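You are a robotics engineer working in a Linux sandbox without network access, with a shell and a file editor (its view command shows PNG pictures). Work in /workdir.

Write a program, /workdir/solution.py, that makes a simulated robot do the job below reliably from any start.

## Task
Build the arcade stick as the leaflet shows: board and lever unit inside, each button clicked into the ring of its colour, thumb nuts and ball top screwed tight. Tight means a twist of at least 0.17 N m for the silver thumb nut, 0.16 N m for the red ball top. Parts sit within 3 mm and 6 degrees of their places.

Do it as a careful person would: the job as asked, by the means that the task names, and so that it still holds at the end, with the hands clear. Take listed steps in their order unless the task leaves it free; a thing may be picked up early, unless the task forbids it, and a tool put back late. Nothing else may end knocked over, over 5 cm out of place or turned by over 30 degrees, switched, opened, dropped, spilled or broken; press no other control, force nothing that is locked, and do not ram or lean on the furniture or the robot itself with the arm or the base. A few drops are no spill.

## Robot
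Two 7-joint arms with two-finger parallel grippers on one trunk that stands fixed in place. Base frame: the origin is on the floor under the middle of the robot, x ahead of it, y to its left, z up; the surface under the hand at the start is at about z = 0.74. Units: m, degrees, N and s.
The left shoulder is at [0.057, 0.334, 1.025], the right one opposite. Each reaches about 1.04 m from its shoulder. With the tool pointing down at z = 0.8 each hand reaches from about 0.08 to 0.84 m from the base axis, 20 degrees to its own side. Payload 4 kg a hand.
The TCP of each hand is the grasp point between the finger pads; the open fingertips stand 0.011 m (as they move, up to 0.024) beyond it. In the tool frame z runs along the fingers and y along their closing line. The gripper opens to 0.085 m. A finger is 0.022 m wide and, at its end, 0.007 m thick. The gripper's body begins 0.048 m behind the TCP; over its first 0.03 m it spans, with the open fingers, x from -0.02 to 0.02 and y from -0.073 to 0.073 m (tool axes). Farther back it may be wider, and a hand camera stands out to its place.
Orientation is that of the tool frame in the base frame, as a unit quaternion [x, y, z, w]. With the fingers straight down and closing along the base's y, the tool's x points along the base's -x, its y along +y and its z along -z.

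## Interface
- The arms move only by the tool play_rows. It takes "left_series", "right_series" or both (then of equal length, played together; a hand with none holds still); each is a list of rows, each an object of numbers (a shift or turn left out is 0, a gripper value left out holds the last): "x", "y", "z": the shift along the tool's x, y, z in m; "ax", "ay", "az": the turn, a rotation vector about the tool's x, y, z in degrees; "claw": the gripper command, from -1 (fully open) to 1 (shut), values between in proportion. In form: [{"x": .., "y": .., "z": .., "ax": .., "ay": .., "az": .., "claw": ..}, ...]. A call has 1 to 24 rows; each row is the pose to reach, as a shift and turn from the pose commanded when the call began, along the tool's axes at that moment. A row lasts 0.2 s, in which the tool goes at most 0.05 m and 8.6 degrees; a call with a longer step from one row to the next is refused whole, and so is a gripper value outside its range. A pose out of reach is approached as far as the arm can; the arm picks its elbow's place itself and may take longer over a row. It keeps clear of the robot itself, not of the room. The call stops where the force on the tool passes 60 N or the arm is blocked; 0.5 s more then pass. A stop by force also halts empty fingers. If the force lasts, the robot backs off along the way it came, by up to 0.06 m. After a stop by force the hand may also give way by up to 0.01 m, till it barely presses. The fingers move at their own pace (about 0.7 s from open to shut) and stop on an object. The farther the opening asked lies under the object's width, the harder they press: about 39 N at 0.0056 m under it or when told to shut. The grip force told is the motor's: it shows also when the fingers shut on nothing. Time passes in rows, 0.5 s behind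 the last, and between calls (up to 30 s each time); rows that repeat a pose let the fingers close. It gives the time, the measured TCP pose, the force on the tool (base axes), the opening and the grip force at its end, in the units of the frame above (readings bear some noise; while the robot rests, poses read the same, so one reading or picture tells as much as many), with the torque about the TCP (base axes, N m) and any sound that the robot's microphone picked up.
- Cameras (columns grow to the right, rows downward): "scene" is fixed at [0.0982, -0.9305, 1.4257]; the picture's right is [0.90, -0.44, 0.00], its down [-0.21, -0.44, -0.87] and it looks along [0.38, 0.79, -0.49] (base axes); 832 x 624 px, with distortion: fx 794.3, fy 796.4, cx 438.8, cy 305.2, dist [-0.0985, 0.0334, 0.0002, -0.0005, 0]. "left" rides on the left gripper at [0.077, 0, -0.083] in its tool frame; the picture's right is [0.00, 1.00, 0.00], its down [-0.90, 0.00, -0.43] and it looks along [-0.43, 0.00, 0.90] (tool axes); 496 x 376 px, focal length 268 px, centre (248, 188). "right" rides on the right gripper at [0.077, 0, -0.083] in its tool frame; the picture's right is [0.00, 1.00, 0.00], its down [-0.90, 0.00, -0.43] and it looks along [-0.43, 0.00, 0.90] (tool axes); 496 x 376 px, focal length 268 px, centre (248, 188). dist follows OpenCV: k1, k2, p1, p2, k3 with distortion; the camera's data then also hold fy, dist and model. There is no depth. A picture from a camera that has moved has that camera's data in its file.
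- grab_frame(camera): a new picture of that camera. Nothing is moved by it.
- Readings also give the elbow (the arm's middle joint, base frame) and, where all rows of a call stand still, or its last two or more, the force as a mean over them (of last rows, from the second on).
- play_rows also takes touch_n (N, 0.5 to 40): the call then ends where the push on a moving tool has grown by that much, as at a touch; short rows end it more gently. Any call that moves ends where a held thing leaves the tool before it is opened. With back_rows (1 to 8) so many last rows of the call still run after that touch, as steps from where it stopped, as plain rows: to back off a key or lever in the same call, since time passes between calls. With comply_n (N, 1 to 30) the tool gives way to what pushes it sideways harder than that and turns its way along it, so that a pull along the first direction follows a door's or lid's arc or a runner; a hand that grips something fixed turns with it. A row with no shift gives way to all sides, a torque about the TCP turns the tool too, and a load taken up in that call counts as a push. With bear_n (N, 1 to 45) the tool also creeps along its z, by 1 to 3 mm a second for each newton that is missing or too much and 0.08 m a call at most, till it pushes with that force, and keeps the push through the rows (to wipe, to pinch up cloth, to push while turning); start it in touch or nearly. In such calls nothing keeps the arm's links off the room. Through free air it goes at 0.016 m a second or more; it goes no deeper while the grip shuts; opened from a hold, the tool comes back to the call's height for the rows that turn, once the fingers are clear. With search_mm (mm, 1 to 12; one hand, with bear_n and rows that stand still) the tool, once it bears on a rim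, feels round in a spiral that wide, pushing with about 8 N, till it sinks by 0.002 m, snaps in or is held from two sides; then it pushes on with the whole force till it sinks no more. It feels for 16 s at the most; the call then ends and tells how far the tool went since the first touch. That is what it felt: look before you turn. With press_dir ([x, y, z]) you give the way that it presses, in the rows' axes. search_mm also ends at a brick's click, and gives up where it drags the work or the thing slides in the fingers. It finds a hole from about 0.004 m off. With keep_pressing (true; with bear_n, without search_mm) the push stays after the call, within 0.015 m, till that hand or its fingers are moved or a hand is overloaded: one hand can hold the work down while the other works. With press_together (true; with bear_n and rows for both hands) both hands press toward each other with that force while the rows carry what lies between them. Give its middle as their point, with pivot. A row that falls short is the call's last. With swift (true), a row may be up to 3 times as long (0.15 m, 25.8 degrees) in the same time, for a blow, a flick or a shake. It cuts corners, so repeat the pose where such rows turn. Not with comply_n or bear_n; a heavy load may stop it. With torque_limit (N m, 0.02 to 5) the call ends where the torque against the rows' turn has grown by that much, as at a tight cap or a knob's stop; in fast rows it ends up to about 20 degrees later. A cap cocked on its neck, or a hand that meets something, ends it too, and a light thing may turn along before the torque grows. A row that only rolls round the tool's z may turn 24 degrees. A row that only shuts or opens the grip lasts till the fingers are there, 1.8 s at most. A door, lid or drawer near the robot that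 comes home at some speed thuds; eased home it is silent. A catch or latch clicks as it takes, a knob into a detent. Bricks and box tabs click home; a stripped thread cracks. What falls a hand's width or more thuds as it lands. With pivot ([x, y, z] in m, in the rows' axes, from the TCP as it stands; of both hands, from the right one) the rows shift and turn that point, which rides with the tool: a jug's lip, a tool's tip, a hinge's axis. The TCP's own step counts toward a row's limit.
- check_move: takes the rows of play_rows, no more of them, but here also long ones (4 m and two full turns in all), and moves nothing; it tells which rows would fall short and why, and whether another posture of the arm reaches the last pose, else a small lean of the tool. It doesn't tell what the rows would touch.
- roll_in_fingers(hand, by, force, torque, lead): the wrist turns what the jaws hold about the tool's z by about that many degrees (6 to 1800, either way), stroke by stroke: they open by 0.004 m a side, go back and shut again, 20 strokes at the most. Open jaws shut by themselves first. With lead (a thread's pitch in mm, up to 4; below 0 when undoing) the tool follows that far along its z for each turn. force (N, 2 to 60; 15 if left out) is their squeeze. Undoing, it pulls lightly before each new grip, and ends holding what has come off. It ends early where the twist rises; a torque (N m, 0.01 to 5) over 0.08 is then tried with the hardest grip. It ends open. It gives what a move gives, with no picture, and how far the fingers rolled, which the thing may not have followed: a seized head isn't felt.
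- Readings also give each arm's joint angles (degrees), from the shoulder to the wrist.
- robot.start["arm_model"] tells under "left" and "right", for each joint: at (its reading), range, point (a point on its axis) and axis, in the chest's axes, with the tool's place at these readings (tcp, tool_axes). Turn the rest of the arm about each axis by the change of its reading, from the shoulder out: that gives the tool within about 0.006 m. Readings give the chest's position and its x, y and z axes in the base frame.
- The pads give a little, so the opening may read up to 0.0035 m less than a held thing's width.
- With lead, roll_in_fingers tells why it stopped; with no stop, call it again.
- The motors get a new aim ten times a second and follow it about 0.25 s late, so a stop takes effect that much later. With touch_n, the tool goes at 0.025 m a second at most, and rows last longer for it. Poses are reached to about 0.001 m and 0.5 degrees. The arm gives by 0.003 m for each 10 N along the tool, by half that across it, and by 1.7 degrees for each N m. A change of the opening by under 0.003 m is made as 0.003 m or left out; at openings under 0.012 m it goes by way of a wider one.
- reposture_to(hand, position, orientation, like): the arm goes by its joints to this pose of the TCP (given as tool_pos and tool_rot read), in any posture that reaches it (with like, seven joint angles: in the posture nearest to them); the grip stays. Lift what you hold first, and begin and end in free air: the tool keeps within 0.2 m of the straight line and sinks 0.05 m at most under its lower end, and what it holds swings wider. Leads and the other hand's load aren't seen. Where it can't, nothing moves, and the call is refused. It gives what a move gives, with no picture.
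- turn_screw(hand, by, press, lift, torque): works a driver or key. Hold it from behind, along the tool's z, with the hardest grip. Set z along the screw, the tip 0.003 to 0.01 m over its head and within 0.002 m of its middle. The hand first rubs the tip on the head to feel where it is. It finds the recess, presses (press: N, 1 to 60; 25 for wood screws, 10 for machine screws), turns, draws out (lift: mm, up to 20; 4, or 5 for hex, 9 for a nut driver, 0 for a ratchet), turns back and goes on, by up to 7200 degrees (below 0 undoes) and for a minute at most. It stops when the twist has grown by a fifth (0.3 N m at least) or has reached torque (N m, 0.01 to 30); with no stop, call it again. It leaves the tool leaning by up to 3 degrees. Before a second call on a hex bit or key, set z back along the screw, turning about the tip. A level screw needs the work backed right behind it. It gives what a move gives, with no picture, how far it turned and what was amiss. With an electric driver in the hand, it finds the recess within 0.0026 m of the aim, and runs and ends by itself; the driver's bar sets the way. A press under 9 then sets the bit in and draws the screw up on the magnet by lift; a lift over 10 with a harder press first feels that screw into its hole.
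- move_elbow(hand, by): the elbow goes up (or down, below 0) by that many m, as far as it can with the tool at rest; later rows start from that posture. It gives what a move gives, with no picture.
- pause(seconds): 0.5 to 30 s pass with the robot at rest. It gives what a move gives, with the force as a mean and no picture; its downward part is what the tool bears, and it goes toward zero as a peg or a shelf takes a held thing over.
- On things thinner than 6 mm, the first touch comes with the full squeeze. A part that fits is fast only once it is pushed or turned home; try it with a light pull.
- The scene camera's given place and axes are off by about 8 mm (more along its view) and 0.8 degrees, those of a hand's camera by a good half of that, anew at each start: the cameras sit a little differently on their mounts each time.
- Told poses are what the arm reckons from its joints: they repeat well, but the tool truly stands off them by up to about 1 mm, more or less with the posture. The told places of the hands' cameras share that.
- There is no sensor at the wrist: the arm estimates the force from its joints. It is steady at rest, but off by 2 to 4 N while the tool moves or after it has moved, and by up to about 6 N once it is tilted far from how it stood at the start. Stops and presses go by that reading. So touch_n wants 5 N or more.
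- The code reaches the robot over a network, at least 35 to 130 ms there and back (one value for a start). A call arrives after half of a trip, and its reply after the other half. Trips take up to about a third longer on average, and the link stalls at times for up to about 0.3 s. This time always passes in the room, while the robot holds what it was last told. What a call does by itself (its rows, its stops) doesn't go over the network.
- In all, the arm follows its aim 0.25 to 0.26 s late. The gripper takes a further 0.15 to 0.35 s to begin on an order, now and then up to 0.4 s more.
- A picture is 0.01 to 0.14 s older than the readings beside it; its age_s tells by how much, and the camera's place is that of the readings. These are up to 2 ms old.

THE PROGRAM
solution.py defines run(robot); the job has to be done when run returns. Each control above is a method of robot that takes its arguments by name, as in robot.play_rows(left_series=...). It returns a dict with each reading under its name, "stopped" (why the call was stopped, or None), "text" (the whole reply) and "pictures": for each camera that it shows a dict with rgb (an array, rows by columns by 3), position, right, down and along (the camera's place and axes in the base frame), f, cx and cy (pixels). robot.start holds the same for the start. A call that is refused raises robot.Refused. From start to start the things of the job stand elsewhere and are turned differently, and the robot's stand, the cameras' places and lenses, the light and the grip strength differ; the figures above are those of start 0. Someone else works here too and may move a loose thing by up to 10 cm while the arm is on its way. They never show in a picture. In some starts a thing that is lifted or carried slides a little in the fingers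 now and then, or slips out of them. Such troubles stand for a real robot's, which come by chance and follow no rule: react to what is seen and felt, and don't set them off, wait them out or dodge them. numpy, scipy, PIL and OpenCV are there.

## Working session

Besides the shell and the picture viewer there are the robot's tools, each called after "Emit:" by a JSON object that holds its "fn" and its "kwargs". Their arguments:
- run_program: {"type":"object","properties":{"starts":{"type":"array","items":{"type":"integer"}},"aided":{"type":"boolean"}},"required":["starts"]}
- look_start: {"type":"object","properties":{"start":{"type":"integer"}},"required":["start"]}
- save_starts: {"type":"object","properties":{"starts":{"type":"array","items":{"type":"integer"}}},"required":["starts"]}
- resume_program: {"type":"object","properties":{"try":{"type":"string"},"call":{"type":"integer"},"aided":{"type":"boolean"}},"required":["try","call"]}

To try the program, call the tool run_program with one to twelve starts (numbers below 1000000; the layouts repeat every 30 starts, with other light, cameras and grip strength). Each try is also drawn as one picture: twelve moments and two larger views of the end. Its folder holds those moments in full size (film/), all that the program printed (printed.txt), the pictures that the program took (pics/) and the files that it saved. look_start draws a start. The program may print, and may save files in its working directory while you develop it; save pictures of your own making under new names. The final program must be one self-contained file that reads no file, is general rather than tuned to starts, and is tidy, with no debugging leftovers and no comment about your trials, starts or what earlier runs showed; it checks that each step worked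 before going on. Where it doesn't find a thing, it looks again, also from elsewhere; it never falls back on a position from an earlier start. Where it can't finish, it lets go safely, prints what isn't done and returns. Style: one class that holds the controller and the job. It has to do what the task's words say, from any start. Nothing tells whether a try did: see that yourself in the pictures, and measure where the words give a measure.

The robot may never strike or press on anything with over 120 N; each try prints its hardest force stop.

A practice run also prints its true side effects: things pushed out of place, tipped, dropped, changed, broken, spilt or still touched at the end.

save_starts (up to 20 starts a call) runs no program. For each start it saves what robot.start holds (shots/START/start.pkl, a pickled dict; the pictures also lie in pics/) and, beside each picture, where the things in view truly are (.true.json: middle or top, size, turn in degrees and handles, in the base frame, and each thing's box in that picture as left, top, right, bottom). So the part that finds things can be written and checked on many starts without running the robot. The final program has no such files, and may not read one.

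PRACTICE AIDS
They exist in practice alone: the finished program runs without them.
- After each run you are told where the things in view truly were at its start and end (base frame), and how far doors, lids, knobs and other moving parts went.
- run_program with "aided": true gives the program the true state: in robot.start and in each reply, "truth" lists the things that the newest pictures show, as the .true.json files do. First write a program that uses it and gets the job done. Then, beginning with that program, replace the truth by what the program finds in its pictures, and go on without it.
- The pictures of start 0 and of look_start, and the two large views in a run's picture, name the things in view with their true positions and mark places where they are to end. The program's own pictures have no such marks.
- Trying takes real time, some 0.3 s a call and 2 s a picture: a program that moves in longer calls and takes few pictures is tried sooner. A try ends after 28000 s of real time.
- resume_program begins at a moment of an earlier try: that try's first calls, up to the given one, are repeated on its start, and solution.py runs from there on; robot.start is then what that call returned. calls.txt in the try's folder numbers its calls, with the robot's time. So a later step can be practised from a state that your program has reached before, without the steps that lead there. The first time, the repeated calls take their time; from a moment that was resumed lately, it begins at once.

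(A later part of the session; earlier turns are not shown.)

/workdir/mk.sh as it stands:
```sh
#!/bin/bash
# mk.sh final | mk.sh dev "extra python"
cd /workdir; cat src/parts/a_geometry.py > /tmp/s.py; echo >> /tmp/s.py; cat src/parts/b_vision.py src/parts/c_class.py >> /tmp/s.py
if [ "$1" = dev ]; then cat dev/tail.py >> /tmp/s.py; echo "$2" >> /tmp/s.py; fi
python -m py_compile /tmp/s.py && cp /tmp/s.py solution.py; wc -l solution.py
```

```bash
cd /workdir && sed -n 1,345p src/parts/c_class.py
```

```text
# ---------------------------------------------------------------------------- the controller and the job


class Builder:
    """Works with one hand at a time. Whatever goes wrong raises RuntimeError, and the step is tried again."""

    def __init__(self, robot):
        self.robot, self.readings = robot, dict(robot.start)
        self.hand = "left"
        self.aim = self.tool()
        self.mount = dict.fromkeys(SHOULDER, np.eye(4))
        self.table_tone = dict.fromkeys(SHOULDER, np.zeros(3))
        self.things = []
        self.table_top = self.workplace = self.held = self.sought = None
        self.heard_snap, self.knocks = False, 0

    # ------------------------------------------------------------------------ moving

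    def reading(self, name):
        return np.array(self.readings[f"{self.hand}_{name}"])

    def tool(self):
        return frame(1000 * self.reading("tool_pos"), Rotation.from_quat(self.reading("tool_rot")).as_matrix())

    def opening(self):
        return 1000 * self.reading("gripper_width")

    def twist(self):
        return self.reading("ft_torque")[2]

    def play(self, steps, opening=None, **options):
        """Plays steps, each a shift and a turn from the present aim, and tells whether the last was reached."""
        claw = {} if opening is None else {"claw": float(np.clip(1 - 2 * opening / FULL_OPENING, -1, 1))}
        rows = [dict(zip(("x", "y", "z", "ax", "ay", "az"), step), **claw)
                for step in np.divide(steps, (1000, 1000, 1000, 1, 1, 1)).tolist()]
        self.readings.update(self.robot.play_rows(**{f"{self.hand}_series": rows}, **options))
        self.heard_snap |= "snap" in self.readings["text"]
        self.aim = self.aim @ frame(steps[-1][:3], turn(steps[-1][3:]))
        miss = inv(self.aim) @ self.tool()
        reached = not self.readings["stopped"] and norm(origin(miss)) < 12 and norm(turn_of(miss)) < 4
        if not reached or "bear_n" in options:
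            self.aim = self.tool()
        if self.held and self.opening() < self.held.grip.width - 4:
            part, self.held = self.held.part, None
            self.miss(part, "slipped out of the fingers")
        return reached

    def follow(self, poses, opening=None, **options):
        for first in range(0, len(poses), 21):
            steps = [inv(self.aim) @ pose for pose in poses[first:first + 21]]
            if not self.play([(*origin(step), *turn_of(step)) for step in steps], opening, **options):
                return False
        return True

    def line(self, start, goal, step):
        """Poses along a straight way, on which the wrist rolls the way round that its joint allows."""
        joint = self.reading("joint angles")[6] * (1 if self.hand == "right" else -1)
        roll = winding(self.hand, goal) - joint - wrap(winding(self.hand, start) - joint)
        roll += wrap(yaw_of(goal) - yaw_of(start) - roll)
        lean = turn_of(inv(upright((0, 0, 0), roll) @ start) @ goal)
        shift = origin(goal) - origin(start)
        count = 1 + int(max(norm(shift) / step, np.hypot(roll, norm(lean)) / 8.2))
        return [frame(origin(start) + share * shift, turn([0, 0, share * roll]) @ start[:3, :3] @ turn(share * lean))
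                for share in np.arange(1, count + 1) / count]

    def move(self, goal, step=30, **options):
        return self.follow(self.line(self.aim, goal, step), **options)

    def rise(self, height):
        self.move(within_reach(self.hand, raised(self.aim, height)))

    def travel(self, goal, opening=None):
        """Goes up as far as the hand and its load need to clear everything, then across, then down."""
        goal = within_reach(self.hand, goal)
        points = surroundings(hand_faces(self.opening()) + finger_faces(opening or 0))[0]
        if self.held:
            outline = np.vstack(self.held.part.shape.solids) * (1, 1, 0)
            points = np.vstack([points, placed(self.held.pose, surroundings([outline])[0])])
        relief, height = self.relief(), max(self.aim[2, 3], goal[2, 3])
        for pose in [self.aim, *self.line(self.aim, goal, MARGIN)]:
            under = placed(pose, points)
            height = max(height, pose[2, 3] + MARGIN + (np.maximum(on_map(relief, under), TABLE + 35) - under[:, 2]).max())
        if height > self.aim[2, 3] + 3:
            self.rise(height - self.aim[2, 3])
        drop = height - goal[2, 3]
        above, *down = [within_reach(self.hand, raised(goal, up)) for up in np.linspace(drop, 0, int(drop / 30) + 2)]
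        across = [within_reach(self.hand, pose) for pose in self.line(self.aim, above, 38)]
        if not self.follow(across + down + [goal], opening):
            self.knocks += bool(self.readings["stopped"])
            raise (RuntimeError if self.knocks < 2 else LookupError)(f"the {self.hand} hand was held up on its way")
        miss = inv(self.aim) @ self.tool()
        self.aim = self.aim @ frame(0.3 * origin(miss), turn(0.3 * turn_of(miss)))

    def set_fingers(self, opening):
        self.play([(0,) * 6], opening)

    def roll(self, angle, pitch=0.0, **options):
        """Rolls the wrist, clockwise seen from above, and follows a thread of that pitch."""
        shares = np.linspace(0, 1, int(abs(angle) / 24) + 2)[1:]
        return self.play(np.outer(shares, (0, 0, pitch * angle / 360, 0, 0, angle)), **options)

    def switch_to(self, hand):
        self.hand = hand
        self.aim = self.tool()

    def use(self, hand):
        if hand != self.hand:
            self.travel(PARKED[self.hand])
            self.switch_to(hand)

    # ------------------------------------------------------------------------ looking

    def look(self):
        self.readings.update(self.robot.grab_frame(camera=self.hand))
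        picture = self.readings["pictures"][self.hand]
        axes = Rotation.from_matrix(np.transpose([picture[axis] for axis in ("right", "down", "along")])).as_matrix()
        return self.calibrated(SimpleNamespace(
            rgb=picture["rgb"], image=cv2.GaussianBlur(picture["rgb"].astype(np.float32), (0, 0), 0.7),
            told=frame(1000 * np.array(picture["position"]), axes), focal=picture["f"],
            centre=np.array([picture["cx"], picture["cy"]]) - 0.5, tool=self.tool(), opening=self.opening()))

    def calibrated(self, view):
        """The view with the camera's true place, the colours, and the pixels that the hand leaves clear."""
        view = changed(view, camera=view.told @ self.mount[self.hand],
                       masks=colour_masks(view.rgb, self.table_tone[self.hand]))
        clear = np.zeros(view.rgb.shape[:2], np.uint8)
        clear[1:-43, 1:-1] = 1
        for face in finger_faces(view.opening):
            fill(clear, project(view, placed(view.tool, np.vstack([face, face - (0, 0, 30)]))), 0)
        return changed(view, clear=cv2.erode(clear, np.ones((7, 7), np.uint8)))

    def look_from(self, poses):
        views = []
        for pose in poses:
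            self.travel(pose, FULL_OPENING)
            views.append(self.look())
        return views

    def look_around(self, place, height):
        """Views of a place from three sides."""
        above = within_reach(self.hand, pointing_down((*place[:2, 3], TABLE + height), 0))
        return self.look_from([pointing_down(origin(above), roll - winding(self.hand, above)) for roll in (-100, 0, 100)])

    def survey(self, hand, roll=0):
        self.use(hand)
        return self.look_from([pose @ upright((0, 0, 0), roll if hand == "right" else -roll) for pose in SURVEY[hand]])

    def known(self, kind):
        return next((each for each in self.things if each.kind == kind), None)

    def loose(self, *kinds):
        return [each for each in self.things if each.kind in kinds and not each.fitted]

    def wanted(self, kind):
        """How many parts of that kind are still to be fitted."""
        return sum(step[0] == kind for step in LEAFLET) - sum(each.kind == kind and each.fitted for each in self.things)

    def lacking(self, kind):
        return sum(part.quality > 0 for part in self.loose(kind)) < self.wanted(kind)

    def base(self):
        """The thing by which the assembly is located: the case, or the panel once it covers the case."""
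        panel = self.known("panel")
        return panel if panel.fitted else self.known("case")

    def relief(self, part=None):
        """The map of heights without the part that is held or to be taken."""
        part = self.held.part if self.held else part
        return relief_of([each for each in self.things if each is not part])

    def update(self, moved, pose):
        """Notes a thing's pose; what is fitted together moves together."""
        change = pose @ inv(moved.pose)
        for each in self.things:
            if each is moved or each.fitted and moved.fitted:
                each.pose = change @ each.pose

    def miss(self, part, how):
        """Gives up on where a thing is, so that it is looked for again."""
        part.quality, self.sought = 0, part.kind
        if part.kind in ROUND:
            self.things = [each for each in self.things if each is not part]
        raise RuntimeError(f"the {part.kind} {how}")

    def note_large(self, views):
        for kind in ("panel", "case", "board", "lever"):
            known = self.known(kind)
            if known and known.quality:
                continue
            others = [each for each in self.things if each is not known and not (known and known.fitted and each.fitted)]
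            foot = known.pose[2, 3] if known and known.fitted else TABLE + MODELS[kind].foot
            fit = find_large([without(view, others) for view in views], kind, foot)
            if fit and known:
                self.update(known, fit.pose)
                known.quality = fit.support
            elif fit:
                self.things.append(thing(kind, fit.pose, fit.support))

    def note_round(self, view):
        """Brings the loose round parts up to date, and returns those that the view shows."""
        shown, others = [], [each for each in self.things if each.fallen or each.kind not in (*ROUND, "spool")]
        for part in find_round(without(view, others)):
            rival = next((other for other in self.loose(*ROUND) if overlap(part, other)), None)
            if not rival:
                self.things.append(part)
            elif rival.kind == part.kind:
                rival.pose, rival.quality = part.pose, min(rival.quality + part.quality, 1.5)
            elif rival.quality > part.quality:
                rival.quality -= part.quality
            else:
                vars(rival).update(vars(part))
            shown.append(rival or part)
        return shown

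    def note_fallen(self, kind, views):
        """Looks for a lost part that may lie any way and on anything, and examines the likeliest spots from close."""
        part = kind not in ROUND and self.known(kind) or thing(kind, frame())
        shape, relief = part.shape, self.relief(part)
        others = [each for each in self.things if each is not part and each.kind not in ("case", "panel", "rest", "spool")]
        views = [confined(without(view, others), self.table_top) for view in views]
        fits = [fit_fallen(views, shape, spot, relief) for spot in likely_spots(views, shape)]
        for pose in [fit.pose for fit in sorted(fits, key=evidence, reverse=True)[:3] if evidence(fit) > 0]:
            views = [without(view, others) for view in self.look_around(pose, pose[2, 3] - TABLE + 110)]
            fit = fit_fallen(views, shape, pose, relief)
            if fit.seen > 90 and fit.support > 0.68:
                level = tilt_of(fit.pose) < (8 if kind in ROUND else 2)
                part.pose, part.quality = upright(origin(fit.pose), yaw_of(fit.pose)) if level else fit.pose, 2
                part.fallen = not level or abs(part.pose[2, 3] - TABLE - shape.foot) > 3
                if not part.fallen:
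                    part.pose[2, 3] = TABLE + shape.foot
                self.things = [each for each in self.things if each is not part] + [part]
                return

    def take_stock(self, views):
        if self.lacking(self.sought):
            self.note_fallen(self.sought, views)
        self.note_large(views)
        for view in views:
            self.note_round(view)

    def find(self, kind):
        """The next loose part of that kind; where none is known, both hands search the table from other sides."""
        searches = [(hand, roll) for roll in (0, 170, 85) for hand in ("left", "right")]
        while not any(part.quality for part in self.loose(kind)):
            if not searches:
                raise LookupError(f"no {kind} is to be seen")
            self.sought = kind
            self.take_stock(self.survey(*searches.pop(0)))
        surest = sorted(self.loose(kind), key=lambda part: -part.quality)[:self.wanted(kind)]
        return min(surest, key=lambda part: (not part.fallen, apart(part.pose, SHOULDER["left"])))

    def confirm(self, each, view, freedom):
        """Corrects a thing's pose from a close view."""
        small = each.kind in ROUND
        fit = fit_edges([view], each.shape, each.pose, freedom, self.relief(each if small else None),
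                        NEAR if small else FAR)
        if fit.seen < 15 or fit.support < (0.4 if small else 0.5):
            self.miss(each, "is not where it was")
        self.update(each, fit.pose)

    def measure_hold(self):
        """Finds how the part sits in the fingers, and returns the view."""
        held, view = self.held, self.look()
        freedom, reaches = ((2, 2, 0, 0, 0, 0), NEAR) if held.part.kind in ROUND else ((2, 1, 1, 1, 3, 1), MIDDLING)
        fit = fit_edges([changed(view, camera=inv(view.tool) @ view.camera)], held.part.shape, held.pose, freedom,
                        None, reaches)
        if fit.support < 0.4:
            raise RuntimeError(f"the {held.part.kind} sits askew in the fingers")
        held.pose = fit.pose
        return view

    def check_hold(self):
        """Follows a large part that has slid in the fingers; a round part has to sit as it did. Returns the view."""
        held, before = self.held, self.held.pose
        view = self.measure_hold()
        if held.part.kind in ROUND:
            if apart(held.pose, before) > 1.5:
                raise RuntimeError(f"the {held.part.kind} slid in the fingers")
            held.pose = (held.pose + before) / 2
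        return view

    # ------------------------------------------------------------------------ handling

    def choose(self, hand, options, part):
        """Of options with a tool pose, an opening and a cost, the workable one that leaves the hand most room."""
        relief, hands, scored = self.relief(part), {}, []
        for option in options:
            tool = option.tool
            if not workable(hand, tool) or abs(tool[2, 1]) > 0.6:
                continue
            if option.opening not in hands:
                hands[option.opening] = surroundings(hand_faces(option.opening))
            points, gaps = hands[option.opening]
            points = placed(tool, points)
            touched = gaps[on_map(relief, points) > points[:, 2]]
            room = touched.min(initial=MARGIN)
            effort = (max(stretch(hand, raised(tool, 30)) - EASY_REACH, 0) / 5 + 30 * abs(tool[2, 1])
                      + abs(winding(hand, tool) - winding(hand, self.aim)) / 150)
            if room > 0:
                scored.append((room - len(touched) / 200 - effort - option.cost, option))
        return max(scored, key=lambda pair: pair[0], default=(0, None))[1]

    def grasp_for(self, hand, part, leans, grips=None):
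        small = part.kind in ROUND
        floor = on_map(relief_of([self.known("panel")]), origin(part.pose)) if small and part.fallen else TABLE
        options = [SimpleNamespace(tool=gripping(part.pose, grip, yaw, lean, floor), opening=grip.opening,
                                   cost=grip.cost + abs(lean) / 2, grip=grip, lean=lean)
                   for grip in grips or part.shape.grips for lean in leans for yaw in range(0, 360, 10 if small else 360)]
        return self.choose(hand, options, part)

    def take_hold(self, part, leans, grips=None):
        """Looks at the part from high and from close above, then closes the fingers on it."""
        kind = part.kind
        for height in (100, 35):
            grasp = self.grasp_for(self.hand, part, leans, grips)
            if not grasp:
                raise RuntimeError(f"there is no room to take the {kind}")
            self.travel(backed_off(grasp.tool, height), grasp.opening)
            view, relative = self.look(), inv(part.pose) @ grasp.tool
            if kind in ROUND and height == 100 and not part.fallen:
                if not any(each is part for each in self.note_round(view)):
                    self.miss(part, "is not where it was")
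                if part.kind != kind:
                    raise RuntimeError(f"what seemed a {kind} is a {part.kind}")
            else:
                self.confirm(part, view, (4, 4, 0, 0, 0, 0 if kind in ROUND else 2))
        tool = part.pose @ relative
        self.move(within_reach(self.hand, backed_off(tool, 28)))
        if not self.move(tool, 5, touch_n=8):
            self.miss(part, "could not be reached, as the fingers met something")
        self.set_fingers(0)
        if abs(self.opening() - grasp.grip.width) > 3:
            self.set_fingers(grasp.opening)
            self.miss(part, "did not come between the fingers as it should")
        self.held = SimpleNamespace(part=part, grip=grasp.grip, lean=grasp.lean, pose=inv(self.tool()) @ part.pose)
        if kind in ROUND and on_map(self.relief(), placed(tool, (44, 0, 0))) > part.pose[2, 3] + 30:
            self.rise(45)
        self.measure_hold()
        if kind != "panel" and not self.known("panel").fitted and part.pose[2, 3] < TABLE + REST_HEIGHT:
            self.draw_out()

    def draw_out(self):
        """Draws the held part along the table by the shortest way, till nothing overhangs it."""
```

```bash
cd /workdir && sed -n 345,680p src/parts/c_class.py
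```

```text
        """Draws the held part along the table by the shortest way, till nothing overhangs it."""
        part = self.held.part
        outline = placed(part.pose, edges(part.shape.solids[0])[:, :3])
        if on_map(room_in(relief_of([self.known("panel")]) == TABLE), outline).min() < 5:
            room = room_in(self.relief() == TABLE)
            shifts = np.vstack([circle(length, 2) for length in range(5, 80, 5)])
            shift = max(shifts, key=lambda shift: min(on_map(room, outline + shift).min(), 8))
            self.move(shifted(self.aim, shift), 5, touch_n=8)

    def let_go(self, pose):
        held, self.held = self.held, None
        self.update(held.part, pose)
        self.set_fingers(held.grip.opening - 5)
        self.rise(40)

    def placing(self, place):
        """The turn and lift over a place with which the hand has room to let go of its part there, or None."""
        options = [SimpleNamespace(tool=place @ spin @ inv(self.held.pose), opening=self.held.grip.opening - 5,
                                   cost=3 * spin[2, 3], spin=spin)
                   for yaw in range(0, 360, self.held.part.shape.symmetry or 10)
                   for spin in (upright((0, 0, lift), yaw) for lift in (0, 2, 4))]
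        return self.choose(self.hand, options, self.held.part)

    def set_down(self, places):
        """Sets the held part down at the first of these places that leaves the hand room."""
        for place in places:
            option = self.placing(raised(place, 1))
            if option:
                place = place @ upright((0, 0, 0), yaw_of(option.spin))
                tool = place @ inv(self.held.pose)
                self.travel(raised(tool, 40))
                self.move(raised(tool, 0.7), 5, touch_n=7)
                return self.let_go(place)
        raise RuntimeError(f"there is no room to set the {self.held.part.kind} down")

    def free_spots(self, near):
        """Roomy places on the table, best first, that both the left hand and the hand at work reach with ease."""
        taken = np.maximum(self.relief(), relief_of([thing("case", self.workplace)])) > TABLE
        size = norm(np.vstack(self.held.part.shape.solids)[:, :2], axis=1).max()
        spots = block(*(MAP_CORNER[k] + np.arange(0, MAP_SIZE[k], 5) for k in (0, 1)), [TABLE])
        room = on_map(room_in(self.table_top & ~taken), spots) - size
        score = np.minimum(room, 38) - norm(spots - origin(near), axis=1) / 30 - 1000 * (room < 10)
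        for hand in ("left", self.hand):
            score -= np.maximum(norm((spots - origin(SHOULDER[hand]))[:, :2], axis=1) + 15 - EASY_REACH, 0)
        return [frame(spot) for spot in spots[np.argsort(-score)[:3000:30]]]

    def put_back(self):
        """Sets the held part down where it was taken from; one that was not level there goes to a free spot."""
        pose = self.held.part.pose
        self.set_down([pose] if tilt_of(pose) < 5 or self.held.part.kind == "panel" else self.free_spots(pose))

    def bring_over(self, part):
        """Moves a round part to a free spot with the nearer hand, and tips a toppled one toward standing."""
        self.use(min(SHOULDER, key=lambda hand: apart(part.pose, SHOULDER[hand])))
        toppled = tilt_of(part.pose) > 20
        self.take_hold(part, TIPPING if toppled else range(0, 36, 5))
        if toppled:
            tool = pointing_down((0, 0, 0), 0, TIPPING[self.held.lean])
            hull = placed(tool @ self.held.pose, np.vstack([part.shape.hull, (0, 0, 0)]))
            self.held.pose = inv(tool) @ frame((*hull.mean(axis=0)[:2], hull[:, 2].min()))
        self.set_down(self.free_spots(part.pose))
        if part.fallen:
            self.miss(part, "had fallen and was set down anew")

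    def turn_over(self, board):
        """Passes a board that lies upside down from the left hand to the right, which sets it down right way up."""
        self.use("left")
        self.take_hold(board, [180], board.shape.grips[:2])
        self.travel(pointing_down((500, 50, 940), 90, 90))
        self.measure_hold()
        first, self.held = self.held, None
        board.pose = self.tool() @ first.pose
        second = changed(first.grip, point=placed(upright(first.grip.point, first.grip.yaw), (28, 0, 0)))
        tool = gripping(board.pose, second, 180)
        self.switch_to("right")
        self.travel(tool @ frame((0, 0, -80)), second.opening)
        self.move(tool, 10)
        self.set_fingers(0)
        self.switch_to("left")
        self.set_fingers(first.grip.opening)
        self.move(self.aim @ frame((0, 0, -100)))
        self.use("right")
        self.held = changed(first, grip=second, pose=inv(self.tool()) @ board.pose)
        self.set_down([spot @ upright((0, 0, 0), yaw) for spot in self.free_spots(board.pose) for yaw in (0, 90, 180)])
        board.fallen = False

    def slide_panel(self, shift, grip):
        """Slides the panel by its holes, and the case along with it once it is on."""
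        panel = self.known("panel")
        self.use("left")
        self.take_hold(panel, [0], [grip])
        self.move(shifted(self.aim, shift * (1, 1, 0)), 4)
        self.let_go(shifted(panel.pose, (origin(self.tool() @ self.held.pose) - origin(panel.pose)) * (1, 1, 0)))
        self.travel(raised(self.aim, 60), FULL_OPENING)
        self.confirm(panel, self.look(), (5, 5, 0, 0, 0, 3))

    def uncover(self, part):
        """Slides the panel along its rest, away from a part that it overhangs."""
        rest, panel = self.known("rest").pose, self.find("panel")
        end = np.sign(origin(inv(rest) @ part.pose)[0])
        self.slide_panel(placed(rest, (-55 * end, 0, 0)) - origin(panel.pose), panel.shape.grips[1])
        self.take_stock(self.look_around(rest @ frame((130 * end, 0, 0)), 150))

    def fetch(self, kind):
        part = self.find(kind)
        leans = range(0, part.shape.lean + 1, 5)
        if kind in ROUND and (tilt_of(part.pose) > 20 or not self.grasp_for("left", part, leans)):
            self.bring_over(part)
        elif tilt_of(part.pose) > 90:
            self.turn_over(part)
        self.use("left")
        self.take_hold(part, leans)
        return part

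    # ------------------------------------------------------------------------ fitting

    def ease_in(self, tool, depth, sway):
        """Lowers the held part to the tool pose; that depth before it, a spiral feels for the entry."""
        self.move(raised(tool, depth + 15))
        if not self.move(raised(tool, depth - 1), 4, touch_n=8):
            return False
        count = int(18 * sway)
        spiral = [shifted(tool, placed(upright((0, 0, depth - 1 - 1.5 * k / count), 57 * k),
                                       (sway * np.sin(np.pi * k / count), 0, 0))) for k in range(1, count + 1)]
        self.follow(spiral, touch_n=7)
        return self.move(raised(self.aim, tool[2, 3] - self.aim[2, 3]), 3, touch_n=7)

    def pull_clear(self, depth):
        """Draws the held part out with a light pull; a part that has caught in its place is left there."""
        start = self.aim
        clear = self.move(raised(start, depth + 5), 5, touch_n=10)
        if not clear:
            self.move(start, 3, touch_n=7)
        return clear

    def insert(self, carrier, offset):
        """Brings the held part into its place on the carrier, down to where it can be let go or screwed."""
        held, shape = self.held, self.held.part.shape
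        option = self.placing(carrier.pose @ raised(frame(offset), shape.release))
        if not option:
            raise RuntimeError(f"there is no room to fit the {held.part.kind}")
        place, depth = raised(frame(offset), shape.release) @ option.spin, shape.entry - shape.release - option.spin[2, 3]
        for aside in [(0, 0, 0), *circle(0.8, 0, count=4)[[0, 2, 1, 3]]]:
            self.travel(raised(carrier.pose @ place @ inv(held.pose), depth + 42))
            view = self.check_hold()
            if held.part.kind != "panel":
                view = without(view, [changed(held.part, pose=view.tool @ held.pose)])
                self.confirm(self.base(), view, (2, 2, 0.3, 0, 0, 0.5))
            reached = self.ease_in(shifted(carrier.pose @ place @ inv(held.pose), aside), depth, shape.sway)
            if held.part.kind not in ROUND:
                self.measure_hold()
            outline = placed(inv(carrier.pose @ place) @ self.tool() @ held.pose, shape.solids[0] * (1, 1, 0))
            if outline[:, 2].max() < (depth - 2 if reached else 2) or not self.pull_clear(depth):
                return
        raise RuntimeError(f"the {held.part.kind} does not go into its place")

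    def check_seat(self, part, seat):
        """Looks whether a part that was let go lies in its seat."""
        self.travel(raised(self.aim, 40), FULL_OPENING)
        view = self.look()
        fit = fit_edges([view], part.shape, seat, (2, 2, 2, 3, 3, 2), self.relief(), FAR)
        error = inv(seat) @ fit.pose
        if fit.support < 0.5:
            self.miss(part, "is not in its seat")
        if norm(origin(error)) > 2.5 or norm(turn_of(error)) > 2.5:
            part.pose = fit.pose
            raise RuntimeError(f"the {part.kind} is not down in its seat")
        part.pose = upright((*fit.pose[:2, 3], seat[2, 3]), yaw_of(fit.pose))

    def place(self, kind, carrier, offset):
        self.heard_snap = False
        part = self.fetch(kind)
        if not part.shape.pitch or apart(part.pose, carrier.pose @ frame(offset)) > 2:
            self.insert(carrier, offset)
        seat = upright(placed(carrier.pose, offset), yaw_of(self.aim @ self.held.pose))
        if part.shape.pitch:
            part.pose, self.held = seat, None
        else:
            self.let_go(seat)
        if kind not in ROUND:
            self.check_seat(part, seat)
        part.fitted = True
        return part

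    def screw_tight(self, part):
        """Turns the part down stroke by stroke till it binds, then on in small steps till the twist is ample."""
        slack, pitch = part.shape.grips[0].width + 8, part.shape.pitch
        idle, sunk = [], 0.0
        for _ in range(24):
            before = winding(self.hand, self.aim)
            free = self.roll(before + 155, pitch, torque_limit=0.35)
            sunk += (before - winding(self.hand, self.aim)) * pitch / 360
            seated = not free and sunk > LEAST_THREAD
            self.set_fingers(slack)
            idle.append(self.twist())
            self.roll(-min(155 - winding(self.hand, self.aim), 110 if seated else 360))
            idle.append(self.twist())
            self.set_fingers(0)
            surplus = 0
            for _ in range(12 if seated else 0):
                self.roll(8)
                surplus = max(0, surplus + self.twist() - np.mean(idle) - TIGHT)
                if surplus > 0.45:
                    self.set_fingers(slack)
                    self.rise(40)
                    return
        raise LookupError(f"the {part.kind} does not get tight")

    def click_in(self, button):
        """Presses the button with the shut fingers till it is heard to snap home."""
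        over = pointing_down(placed(button.pose, (0, 0, 34 + tip_reach(0))), yaw_of(self.aim))
        for force in (35, 45, 45):
            self.travel(over, 0)
            self.play([(0,) * 6] * 8, bear_n=force)
            self.move(raised(over, 20))
            if self.heard_snap:
                return
        raise LookupError(f"the {button.kind} does not click in")

    def draw_case_near(self):
        """Slides the case to the workplace, where every stud is in reach, after clearing the way."""
        case = self.known("case")
        way = apart(case.pose, self.workplace)
        if way < 8:
            return
        for part in self.loose(*ROUND):
            now, then = (norm(np.maximum(abs(origin(inv(pose) @ part.pose))[:2] - (140, 95), 0))
                         for pose in (case.pose, self.workplace))
            if then < min(now, 28) and part.kind != "washer":
                self.bring_over(part)
        self.slide_panel((origin(self.workplace) - origin(case.pose)) * (way + 5) / way, MODELS["panel"].grips[0])

    # ------------------------------------------------------------------------ the job

    def calibrate(self, hand):
        """Surveys the hand's side of the table, and learns from it the colour cast and the place of its camera."""
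        views = self.survey(hand)
        self.table_tone[hand], self.mount[hand] = table_tone_of(views), mount_from_pads(views)
        return [self.calibrated(view) for view in views]

    def calibrate_on_panel(self, views):
        """Finds the panel, and from three views of it how the left camera is turned on its mount."""
        shape = MODELS["panel"]
        for roll in (170, 85, 0):
            for _, pose in match_patches(views, shape, TABLE + shape.foot, 0.2)[:1]:
                views = views + self.look_around(pose, 125)
                fit = fit_edges(views, shape, pose, (5, 5, 0, 0, 0, 2), None, (12, 8, 6, 4, 3, 2, 1.5), (2, 2, 2, 1, 1, 1))
                if fit.support > 0.8:
                    self.mount["left"] = self.mount["left"] @ fit.mount
                    self.things += [thing("panel", fit.pose, fit.support), thing("rest", raised(fit.pose, -shape.foot))]
                    return [self.calibrated(view) for view in views]
            views = self.survey("left", roll)
        raise LookupError("no panel is to be seen")

    def get_bearings(self):
        right = self.calibrate("right")
        left = self.calibrate_on_panel(self.calibrate("left"))
        self.note_large(left)
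        for roll in (170, 85):
            if not self.known("case"):
                self.note_large(self.survey("left", roll))
        case = self.known("case")
        if not case:
            raise LookupError("no case is to be seen")
        views = [without(view, self.things) for view in right + left]
        leaflets = [pose for _, pose in match_patches(views, MODELS["leaflet"], TABLE, 0.55, 5) if abs(yaw_of(pose)) < 45]
        self.things += [thing("leaflet", pose) for pose in leaflets[:1]]
        table = np.uint8((from_above(views, "table", TABLE, 1) > 0) | (self.relief() > TABLE))
        self.table_top = cv2.morphologyEx(cv2.medianBlur(table, 9), cv2.MORPH_CLOSE, np.ones((61, 61), np.uint8)) > 0
        for view in views:
            self.note_round(view)
        self.things.append(thing("spool", frame((*self.find("washer").pose[:2, 3], TABLE))))
        stud = max((case.pose @ frame((*stud, 0)) for stud in STUDS), key=lambda pose: apart(pose, SHOULDER["left"]))
        far = apart(stud, SHOULDER["left"])
        haul = max(0, min(far - 685, 45), far - 712)
        self.workplace = shifted(case.pose, (origin(SHOULDER["left"]) - origin(stud)) * (1, 1, 0) * haul / far)

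    def persist(self, action, *arguments):
        """Does an action; after trouble it puts back what is held, looks around and does it again."""
        scene = None
        for _ in range(10):
            try:
                if self.held:
                    self.put_back()
                if scene is not None:
                    self.take_stock(self.look_around(scene, 200))
                return action(*arguments)
            except RuntimeError as trouble:
                print(f"Trying again: {trouble}.")
                scene = self.tool()
        raise LookupError("the trouble does not pass")

    def do_step(self, kind, carrier, offset):
        if kind == "board":
            board = self.known("board")
            if not board or not self.grasp_for("left", board, [0]):
                self.persist(self.uncover, board or self.known("case"))
        part = self.persist(self.place, kind, self.known(carrier), offset)
        if part.shape.pitch:
            self.screw_tight(part)
        elif kind.endswith("button"):
            self.persist(self.click_in, part)
        elif kind == "panel":
            self.persist(self.draw_case_near)

    def withdraw(self):
        """Puts back what is held, or else lowers it where it is; then lets go and takes the hand clear."""
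        with suppress(RuntimeError, LookupError, self.robot.Refused):
            if self.held:
                self.put_back()
        with suppress(RuntimeError, LookupError, self.robot.Refused):
            if self.held:
                self.move(raised(self.aim, TABLE - self.aim[2, 3]), 5, touch_n=7)
                self.held = None
            self.set_fingers(self.opening() + 8)
            self.travel(PARKED[self.hand])

    def build(self):
        steps = list(LEAFLET)
        try:
            self.get_bearings()
            while steps:
                self.do_step(*steps[0])
                del steps[0]
            print("The arcade stick is built.")
        except (RuntimeError, LookupError, self.robot.Refused) as trouble:
            print(f"Stopped: {trouble}. Not done: {', '.join(step[0] for step in steps)}.")
        self.withdraw()


def run(robot):
    Builder(robot).build()
```

```bash
cd /workdir && cat dev/tail.py dev/drop.py dev/t24.py dev/t26.py dev/ed.py lg; sed -n 1,60p dev/t21.py
```

```text
# ---- dev tail
import sys as _sys, pickle as _pickle, time as _time, os as _os, traceback as _tb
np.set_printoptions(linewidth=200,suppress=True,precision=2)
class _Proxy:
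    def __init__(s,r,n=0): s._r=r; s.n=n; s.start=r.start; s.Refused=r.Refused
    def __getattr__(s,k):
        f=getattr(s._r,k)
        def g(**kw):
            s.n+=1
            try: return f(**kw)
            except Exception as e: _log('EXC',k,repr(e)); raise
        return g
_B=None; _LOG=None
def _log(*a): print(f"{_B.robot.n} {_B.readings['time']:.0f}s",*a,file=_LOG,flush=True)
def _stack():
    f=_sys._getframe(2); out=[]
    while f and f.f_code.co_name not in('persist','build','run'):
        if f.f_code.co_name not in('follow','play','<genexpr>','do_step'): out.append(f.f_code.co_name)
        f=f.f_back
    return '/'.join(out[::-1])
_fit_edges=fit_edges
def fit_edges(views,shape,pose,*a,**k):
    r=_fit_edges(views,shape,pose,*a,**k); st=_stack()
    if 'find_' not in st: _log('  FIT',st,'d',origin(r.pose)-origin(pose),'r',turn_of(r.pose@inv(pose)),'at',origin(r.pose),f'yaw {yaw_of(r.pose):.2f} n {r.seen} sup {r.support:.2f}',*(('mount',origin(r.mount),turn_of(r.mount)) if origin(r.mount).any() else ()))
    return r
_print=print
def print(*a,**k):
    if 'file' not in k: _log('PRINT',*a); _print(f"[{_B.robot.n} {_B.readings['time']:.0f}s]",*a)
    else: _print(*a,**k)
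class Dev(Builder):
    def play(s,steps,opening=None,**o):
        goal=s.aim@frame(steps[-1][:3],turn(steps[-1][3:]))
        try: return super().play(steps,opening,**o)
        finally:
            t=s.tool(); heard=[l for l in s.readings['text'].split('\n') if 'heard' in l]
            _log(s.hand[0],_stack(),len(steps),np.round(origin(t),1),f'y{yaw_of(t):.0f} l{180-tilt_of(t):.0f} e',np.round(origin(t)-origin(goal),1),'F',s.reading('force'),'Tz',s.reading('ft_torque')[2],f"w{s.opening():.1f} g{s.reading('gripper_force'):.0f} J{s.reading('joint angles')[6]:.0f}",*heard,*([(t['yaw'],t['centre'][2]) for t in s.readings.get('truth') or [] if ('nut' in t['name'] or 'ball' in t['name']) and norm(np.array(t['centre'][:2])*1000-s.tool()[:2,3])<5] if 'screw' in _stack() else []),*(['STOP',s.readings['stopped']] if s.readings['stopped'] else []))
    def look(s):
        v=super().look(); n=s.robot.n
        _pickle.dump(dict(png=cv2.imencode('.png',v.rgb)[1],view={k:x for k,x in vars(v).items() if k not in('rgb','image','masks','clear')},state=s.state(False),stack=_stack(),truth=s.readings.get('truth')),open(f'v/{n:04d}.pkl','wb'))
        return v
    def state(s,full=True):
        d={k:v for k,v in vars(s).items() if k not in('robot','readings','things','held','table_top')}
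        d['things']=[{k:v for k,v in vars(t).items() if k!='shape'} for t in s.things]
        d['held']=s.held and {**vars(s.held),'part':[t is s.held.part for t in s.things].index(True)}
        if full: d['table_top']=s.table_top; d['readings']={k:v for k,v in s.readings.items() if k!='pictures'}
        return d
    def restore(s,d):
        vars(s).update(d); s.things=[SimpleNamespace(**t,shape=MODELS[t['kind']]) for t in d['things']]
        if d['held']: s.held=SimpleNamespace(**{**d['held'],'part':s.things[d['held']['part']]})
    def do_step(s,*step):
        k=_ALL.index(step); _log('STEP',k,*step,f'real {_time.time()-_T0:.0f}'); _pickle.dump((s.robot.n,s.state()),open(f'step{k}.pkl','wb'))
        super().do_step(*step)
        if step[0] in ('nut','cover','washer','ball'): s.travel(raised(s.aim,10),FULL_OPENING); s.look()
_ALL=list(LEAFLET); _T0=_time.time(); STEPS=None; RESUME=None
def run(robot):
    global _B,_LOG
    _LOG=open('log.txt','w'); _os.makedirs('v',exist_ok=True)
    if STEPS is not None: LEAFLET[:]=[_ALL[k] for k in STEPS]
    if RESUME:
        n,d=_pickle.load(open(f'/workdir/runs/{RESUME[0]}/step{RESUME[1]}.pkl','rb'))
        _B=Dev.__new__(Dev); _B.robot=_Proxy(robot,n); _B.restore(d); _B.get_bearings=lambda:None; LEAFLET[:]=[x for x in LEAFLET if _ALL.index(x)>=RESUME[1]]
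    else: _B=Dev(_Proxy(robot))
    try: _B.build()
    except Exception: _log(_tb.format_exc()); _print(_tb.format_exc()[-500:])
    _log('END',f'real {_time.time()-_T0:.0f}')
# induced drops
import random as _random
class Dev(Dev):
    drop_in=None
    def follow(s,poses,opening=None,**o):
        if s.drop_in is None or not s.held or 'travel' not in _stack(): return super().follow(poses,opening,**o)
        if s.drop_in>=min(len(poses),19): 
            s.drop_in=max(0,s.drop_in-len(poses))
            if 'rise' in _stack(): return super().follow(poses,opening,**o)
            s.drop_in=min(len(poses),19)-1
        k,s.drop_in=s.drop_in,None
        steps=[inv(s.aim)@p for p in (poses+3*poses[-1:])[:k+4]]
        rows=[dict(zip(("x","y","z","ax","ay","az"),[*(origin(t)/1000).tolist(),*turn_of(t).tolist()]),**({'claw':max(-1,1-2*(s.held.grip.width+_random.uniform(3.5,8))/85)} if i>=k else {})) for i,t in enumerate(steps)]
        s.readings.update(s.robot.play_rows(**{f"{s.hand}_series":rows})); s.aim=s.tool(); _log('DROP',s.held.part.kind,'row',k,'of',len(poses))
        s.set_fingers(0)
NAMES={'board':'board','lever':'lever','panel':'panel','nut':'nut','cover':'cover','washer':'washer','ball':'ball','white button':'white'}
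def gather(s,plan):
    _random.seed(int(1e4*s.tool()[0,3])); s.get_bearings()
    for k,times in plan:
        kind,carrier,offset=_ALL[k]
        if not times: s.do_step(kind,carrier,offset); continue
        for _ in range(times):
            try:
                part=s.fetch(kind); s.drop_in=_random.randint(1,12); start=part.pose
            except (RuntimeError,LookupError) as e: _log('FETCH',e); break
            try: s.insert(s.known(carrier) if carrier!='cover' else s.known('panel'),offset if carrier!='cover' else (-78,-8,30))
            except RuntimeError as e: _log('ERR',e)
            if s.held: s.set_down(start); s.drop_in=None; break
            seen={}; views=[]
            above=within_reach('left',pointing_down((*(s.tool()+start)[:2,3]/2,TABLE+200),0))
            for roll in (-100,0,100):
                views+=s.look_from([pointing_down(origin(above),roll-winding('left',above))])
                for t in s.readings.get('truth') or []:
                    if NAMES.get(kind,kind.split()[0]+' arcade') in t['name']: seen[tuple(t['centre'])]=t
            new=[t for c,t in seen.items() if all(o.kind!=kind or kind not in ROUND or norm(np.array(c[:2])*1000-o.pose[:2,3])>8 for o in s.things)]
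            for t in new[:1]:
                _log('LANDED',kind,t['centre'],'tilt',t['tilt'],'yaw',t['yaw'],t['foot_top_z'],'from',origin(start))
                views+=s.look_around(frame(1000*np.array(t['centre'])),1000*t['centre'][2]-TABLE+90)
                if kind in ROUND: s.things.append(changed(thing(kind,frame((*(1000*np.array(t['centre'][:2])),1000*t['foot_top_z'][0]))),fitted=True))
            if not new: _log('LANDED',kind,'unseen')
            if kind not in ROUND:
                s.note_large(views)
                if not part.quality: part.quality=1; break
    s.withdraw()
# offline test of note_fallen's logic
import sys; sys.path.insert(0,'/workdir/dev')
from t21 import *
from multiprocessing import Pool
cv2.setNumThreads(1)
def top_of(c):
    f=glob.glob(f'/workdir/runs/027_start{c.run[9:]}/step2.pkl')
    f=f or [g for g in glob.glob('/workdir/runs/02[45]*/step0.pkl') if int(g.split('start')[1].split('/')[0])%30==int(c.run[9:])%30]
    if f:
        d=pickle.load(open(f[0],'rb'))[1]; r=relief_of([SimpleNamespace(**t,shape=MODELS[t['kind']]) for t in d['things']])>TABLE
        return cv2.morphologyEx(np.uint8(d['table_top']|r),cv2.MORPH_CLOSE,np.ones((61,61),np.uint8))>0
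    t=np.zeros(MAP_SIZE[::-1],bool); t[300:1450,200:700]=1; return t
def one(c):
    shape=MODELS[c.kind]; out=f'{c.run[2]}_{c.run[-2:]} {c.n} {c.kind[:6]} t{c.tilt} z{c.c[2]-740:.0f}'; t0=time.time()
    mid=(0,0,np.vstack(shape.solids)[:,2].max()/2); vs=[get(c.run,n) for n in c.wide]
    things=[t for t in vs[0].things if t.kind!=c.kind or c.kind in ROUND]; relief=relief_of(things); others=[t for t in things if t.kind not in('case','panel','rest','spool')]
    vs=[confined(without(v,others),top_of(c)) for v in vs]
    spots=likely_spots(vs,shape); ks=[k for k,p in enumerate(spots) if norm(p[:2,3]-c.c[:2])<20][:1]
    fits=sorted((fit_fallen(vs,shape,p,relief) for p in spots),key=evidence,reverse=True)
    k=next((k for k,f in enumerate(fits) if norm(placed(f.pose,mid)-c.c)<20),None)
    if k is None: return out+f' MISSED spot{ks} of {len(spots)}'
    g=fits[k]; f=fit_fallen([without(get(c.run,n),others) for n in c.close],shape,g.pose,relief); e=norm(placed(f.pose,mid)-c.c)
    ok=k<3 and evidence(g)>0 and f.seen>90 and f.support>.68 and e<2 and abs(tilt_of(f.pose)-c.tilt)<6
    return out+f' spot{ks} k{k} ev{evidence(g):.0f} | e{e:.1f} t{tilt_of(f.pose):.0f} n{f.seen} s{f.support:.2f} {time.time()-t0:.0f}s '+('ok' if ok else 'BAD')
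if __name__=='__main__':
    cs=[c for c in cases() if len(sys.argv)<2 or any(k in c.kind for k in sys.argv[1:])]
    with Pool(2) as p: R=p.map(one,sorted(cs,key=lambda c:c.kind),1)
    print('\n'.join(r for r in R if not r.endswith('ok') or ' k0 ' not in r)); print(sum(r.endswith('ok') for r in R),'of',len(R)); open('/tmp/t24.txt','w').write('\n'.join(R))
import sys; sys.path.insert(0,'/workdir/dev')
from t21 import *
ims=[]
for c in cases():
    if f'{c.run[-2:]}:{c.n}' in sys.argv[1:]:
        shape=MODELS[c.kind]; vs=[get(c.run,n) for n in c.wide]
        things=[t for t in vs[0].things if t.kind!=c.kind or c.kind in ROUND]; others=[t for t in things if t.kind not in('case','panel','rest','spool')]
        vs=[without(v,others) for v in vs]; print(c.kind,c.c,c.yaw)
        for h in (0,20,40,57): print(h,[(round(float(s),2),*origin(p)[:2].round().tolist(),round(yaw_of(p))) for s,p in match_patches(vs,shape,TABLE+h,-.4,-1)[:3]])
        v=vs[1]; ims.append(v.rgb[...,::-1]//2+v.rgb[...,::-1]//2*v.clear[...,None]); im=np.full_like(v.rgb,90)
        for k,col in dict(table=(120,180,210),wood=(30,90,150),dark=(0,0,0),purple=(200,0,150),red=(0,0,255),yellow=(0,255,255),green=(0,255,0),blue=(255,0,0),pale=(255,255,255)).items(): im[v.masks[k]]=col
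        ims.append(im)
VW.sheet(ims,4,.75,'/workdir/v/a.png')
F={k:f'/workdir/src/parts/{n}.py' for k,n in dict(a='a_geometry',b='b_vision',c='c_class').items()}
def rep(k,old,new):
    s=open(F[k]).read(); assert s.count(old)==1,(s.count(old),old[:80]); open(F[k],'w').write(s.replace(old,new))
def fn(k,name,new):
    "replace a whole def by name"
    import re
    s=open(F[k]).read(); m=re.search(rf'^( *)def {name}\(',s,re.M); ind=m.group(1)
    e=re.compile(rf'\n\n+(?= {{0,{len(ind)}}}\S)').search(s,m.end()); end=e.start() if e else len(s.rstrip())
    open(F[k],'w').write(s[:m.start()]+new.strip('\n')+s[end:] if new.strip() else s[:m.start()]+s[e.end():])
#!/bin/bash
# lg run from to [grep]
awk -v a=$2 -v b=$3 '$1>=a && $1<=b' /workdir/runs/${1/_/_start}/log.txt | sed 's/place\///; s/fetch\///; s/  */ /g; s/\[ /[/g; s/ \]/]/g; s/insert\/ease_in/ease/; s/take_hold/take/; s/hold_has_kept/held/; s/set_fingers/fing/; s/screw_tight/screw/; s/ r \[-\?0\. -\?0\. -\?0\.\]//' | grep -E "${4:-.}" | cut -c1-${W:-170}
# cases of fallen parts
exec(open('/workdir/dev/lib.py').read())
import re
def cases(pats=('026_*','027_*')):
    out=[]
    for p in pats:
      for f in sorted(glob.glob(f'/workdir/runs/{p}/log.txt')):
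        run=f.split('/')[-2]; cs=calls(run)
        for l in open(f):
            m=re.match(r'(\d+) \d+s LANDED (.*?) (\[.*?\]) tilt (\d+) yaw (\S+)',l)
            if m:
                n=int(m[1]); i=cs.index(n); out.append(SimpleNamespace(run=run,n=n,kind=m[2],c=1000*np.array(eval(m[3])),tilt=int(m[4]),yaw=float(m[5]),wide=cs[i-2:i+1],close=cs[i+1:i+4]))
    return out
if __name__=='__main__':
    ims=[]
    for c in cases():
        if (c.run[-2:],c.n) in [('38',68),('32',44),('35',43),('32',118),('41',118),('41',285),('41',312),('41',338),('41',365),('48',64),('31',331),('41',121)]:
            for n in c.close[:2]:
                v=get(c.run,n); u=project(v,c.c); h=90 if c.kind not in ROUND else 40
                im=cv2.getRectSubPix(np.ascontiguousarray(v.rgb[...,::-1]),(2*h,2*h),tuple(map(float,u))); im=cv2.resize(np.uint8(255*(im/255)**.7),(240,240),interpolation=cv2.INTER_CUBIC); cv2.putText(im,f'{c.kind} {c.tilt}',(3,12),0,.45,(255,0,255),1); ims.append(im)
    VW.sheet(ims,6,1,'/workdir/v/a.png')
```

```bash
cd /workdir && ./mk.sh dev "" && python dev/t26.py 31:177 38:121; grep -h "LANDED" runs/026_*/log.txt | cut -c1-150; grep -h "PRINT" runs/02[345]_*/log.txt | grep -v "built" | cut -c1-150 | sed 's/^[0-9]* [0-9]*s PRINT //' | sort | uniq -c | sort -rn
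```

```text
1350 solution.py
panel [572. 192. 810.] -87.0
0 [(-0.04, 932.0, 22.0, 21), (-0.04, 932.0, 690.0, 108), (-0.04, 268.0, 22.0, -69)]
20 [(-0.04, 906.0, 48.0, 21), (-0.04, 290.0, 48.0, -69), (-0.04, 906.0, 666.0, 108)]
40 [(-0.04, 880.0, 74.0, 21), (-0.04, 880.0, 644.0, 108), (-0.04, 312.0, 74.0, -69)]
57 [(-0.04, 858.0, 96.0, 21), (-0.04, 332.0, 96.0, -69), (-0.04, 858.0, 624.0, 108)]
panel [649. 235. 794.] -89.0
0 [(-0.04, 992.0, 64.0, 21), (-0.04, 992.0, 716.0, 108), (-0.04, 320.0, 64.0, -69)]
20 [(-0.04, 968.0, 90.0, 21), (-0.04, 346.0, 90.0, -69), (-0.04, 968.0, 694.0, 108)]
40 [(-0.04, 942.0, 114.0, 21), (-0.04, 942.0, 672.0, 108), (-0.04, 368.0, 114.0, -69)]
57 [(-0.04, 920.0, 136.0, 21), (-0.04, 920.0, 654.0, 108), (-0.04, 388.0, 136.0, -69)]
41 78s LANDED lever [0.553, 0.668, 0.78] tilt 0 yaw -62.0 [0.74, 0.82] from [550.96 666.61 740.  ]
67 123s LANDED lever [0.604, 0.543, 0.78] tilt 0 yaw 174.0 [0.74, 0.82] from [553.19 667.61 740.  ]
91 166s LANDED board [0.544, 0.478, 0.745] tilt 0 yaw 57.0 [0.74, 0.751] from [538.51 481.39 740.  ]
117 213s LANDED board [0.641, 0.327, 0.763] tilt 9 yaw -4.0 [0.75, 0.776] from [543.75 477.66 740.  ]
144 261s LANDED panel [0.692, 0.467, 0.782] tilt 14 yaw -89.0 [0.742, 0.822] from [731.9 568.1 762. ]
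44 81s LANDED lever [0.472, 0.471, 0.78] tilt 0 yaw -146.0 [0.74, 0.82] from [401.17 613.96 740.  ]
71 126s LANDED lever [0.447, 0.46, 0.78] tilt 0 yaw -118.0 [0.74, 0.82] from [472.   470.31 740.  ]
97 171s LANDED lever [0.448, 0.458, 0.78] tilt 0 yaw -121.0 [0.74, 0.82] from [446.52 460.02 740.  ]
124 216s LANDED lever [0.445, 0.411, 0.78] tilt 0 yaw -157.0 [0.74, 0.82] from [448.49 457.61 740.  ]
150 259s LANDED lever [0.444, 0.41, 0.78] tilt 0 yaw -159.0 [0.74, 0.82] from [444.93 410.95 740.  ]
177 305s LANDED panel [0.572, 0.192, 0.81] tilt 0 yaw -87.0 [0.808, 0.813] from [598.43 535.27 762.  ]
44 84s LANDED lever [0.495, 0.421, 0.779] tilt 68 yaw -83.0 [0.725, 0.833] from [427.95 662.82 740.  ]
70 132s LANDED board [0.549, 0.319, 0.761] tilt 16 yaw -86.0 [0.75, 0.773] from [438.87 497.29 740.  ]
97 177s LANDED panel [0.642, 0.46, 0.782] tilt 13 yaw -88.0 [0.747, 0.817] from [622.93 562.32 762.  ]
43 77s LANDED lever [0.659, 0.244, 0.786] tilt 85 yaw 175.0 [0.748, 0.823] from [514.66 547.45 740.  ]
68 120s LANDED board [0.58, 0.356, 0.745] tilt 0 yaw 44.0 [0.74, 0.751] from [550.18 422.94 740.  ]
94 165s LANDED board [0.545, 0.413, 0.745] tilt 0 yaw 55.0 [0.74, 0.751] from [580.42 356.49 740.  ]
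120 208s LANDED board [0.56, 0.391, 0.745] tilt 0 yaw 39.0 [0.74, 0.751] from [545.43 412.9  740.  ]
146 252s LANDED board [0.666, 0.177, 0.755] tilt 0 yaw -52.0 [0.75, 0.761] from [559.96 391.19 740.  ]
173 297s LANDED panel [0.703, 0.411, 0.785] tilt 14 yaw -88.0 [0.746, 0.824] from [713.35 529.21 762.  ]
43 76s LANDED lever [0.479, 0.566, 0.78] tilt 0 yaw 32.0 [0.74, 0.82] from [471.66 589.17 740.  ]
68 118s LANDED board [0.508, 0.407, 0.745] tilt 180 yaw 39.0 [0.74, 0.751] from [460.52 467.7  740.  ]
94 162s LANDED panel [0.648, 0.563, 0.764] tilt 0 yaw -94.0 [0.762, 0.767] from [658.47 563.18 762.  ]
121 211s LANDED panel [0.649, 0.235, 0.794] tilt 0 yaw -89.0 [0.792, 0.797] from [647.55 563.02 762.  ]
43 79s LANDED lever [0.489, 0.563, 0.78] tilt 0 yaw -39.0 [0.74, 0.82] from [397.21 751.29 740.  ]
70 124s LANDED lever [0.586, 0.37, 0.799] tilt 0 yaw -87.0 [0.759, 0.839] from [488.58 563.19 740.  ]
95 164s LANDED board [0.481, 0.438, 0.745] tilt 0 yaw 27.0 [0.74, 0.751] from [443.69 480.83 740.  ]
121 207s LANDED board [0.596, 0.281, 0.762] tilt 18 yaw -62.0 [0.75, 0.775] from [481.94 438.63 740.  ]
148 250s LANDED panel [0.608, 0.581, 0.763] tilt 4 yaw -72.0 [0.751, 0.775] from [616.33 668.97 762.  ]
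     22 Trying again: the left hand was held up on its way.
     12 Trying again: the panel is not where it was.
      8 Trying again: the washer is not where it was.
      7 Trying again: the yellow button is not where it was.
      7 Trying again: the nut slid in the fingers.
      6 Trying again: the white button is not where it was.
      6 Trying again: the nut does not go into its place.
      3 Trying again: the nut sits askew in the fingers.
      3 Trying again: the nut is not where it was.
      3 The hand is not parked: the left hand was held up on its way.
      3 Stopped: the trouble does not pass. Not done: nut, nut, nut, nut, white button, white button, red button, yellow button, green button, 
      2 Trying again: the red button is not where it was.
      2 Trying again: the board slipped out of the fingers.
      2 Stopped: the trouble does not pass. Not done: yellow button, green button, blue button, cover, washer, ball.
      2 Stopped: the trouble does not pass. Not done: nut, white button, white button, red button, yellow button, green button, blue button, re
      1 Trying again: the yellow button slipped out of the fingers.
      1 Trying again: the yellow button sits askew in the fingers.
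      1 Trying again: the washer slid in the fingers.
      1 Trying again: the nut slipped out of the fingers.
      1 Trying again: the lever is not where it was.
      1 Trying again: the fingers missed the yellow button.
      1 Trying again: the fingers missed the panel.
      1 Trying again: the cover does not go into its place.
      1 Trying again: the case is not where it was.
      1 Trying again: the board is not down in its seat.
      1 Trying again: the blue button is not where it was.
      1 Trying again: the ball is not where it was.
      1 Stopped: no board is to be seen. Not done: board, lever, panel, nut, nut, nut, nut, white button, white button, red button, yellow butt
```

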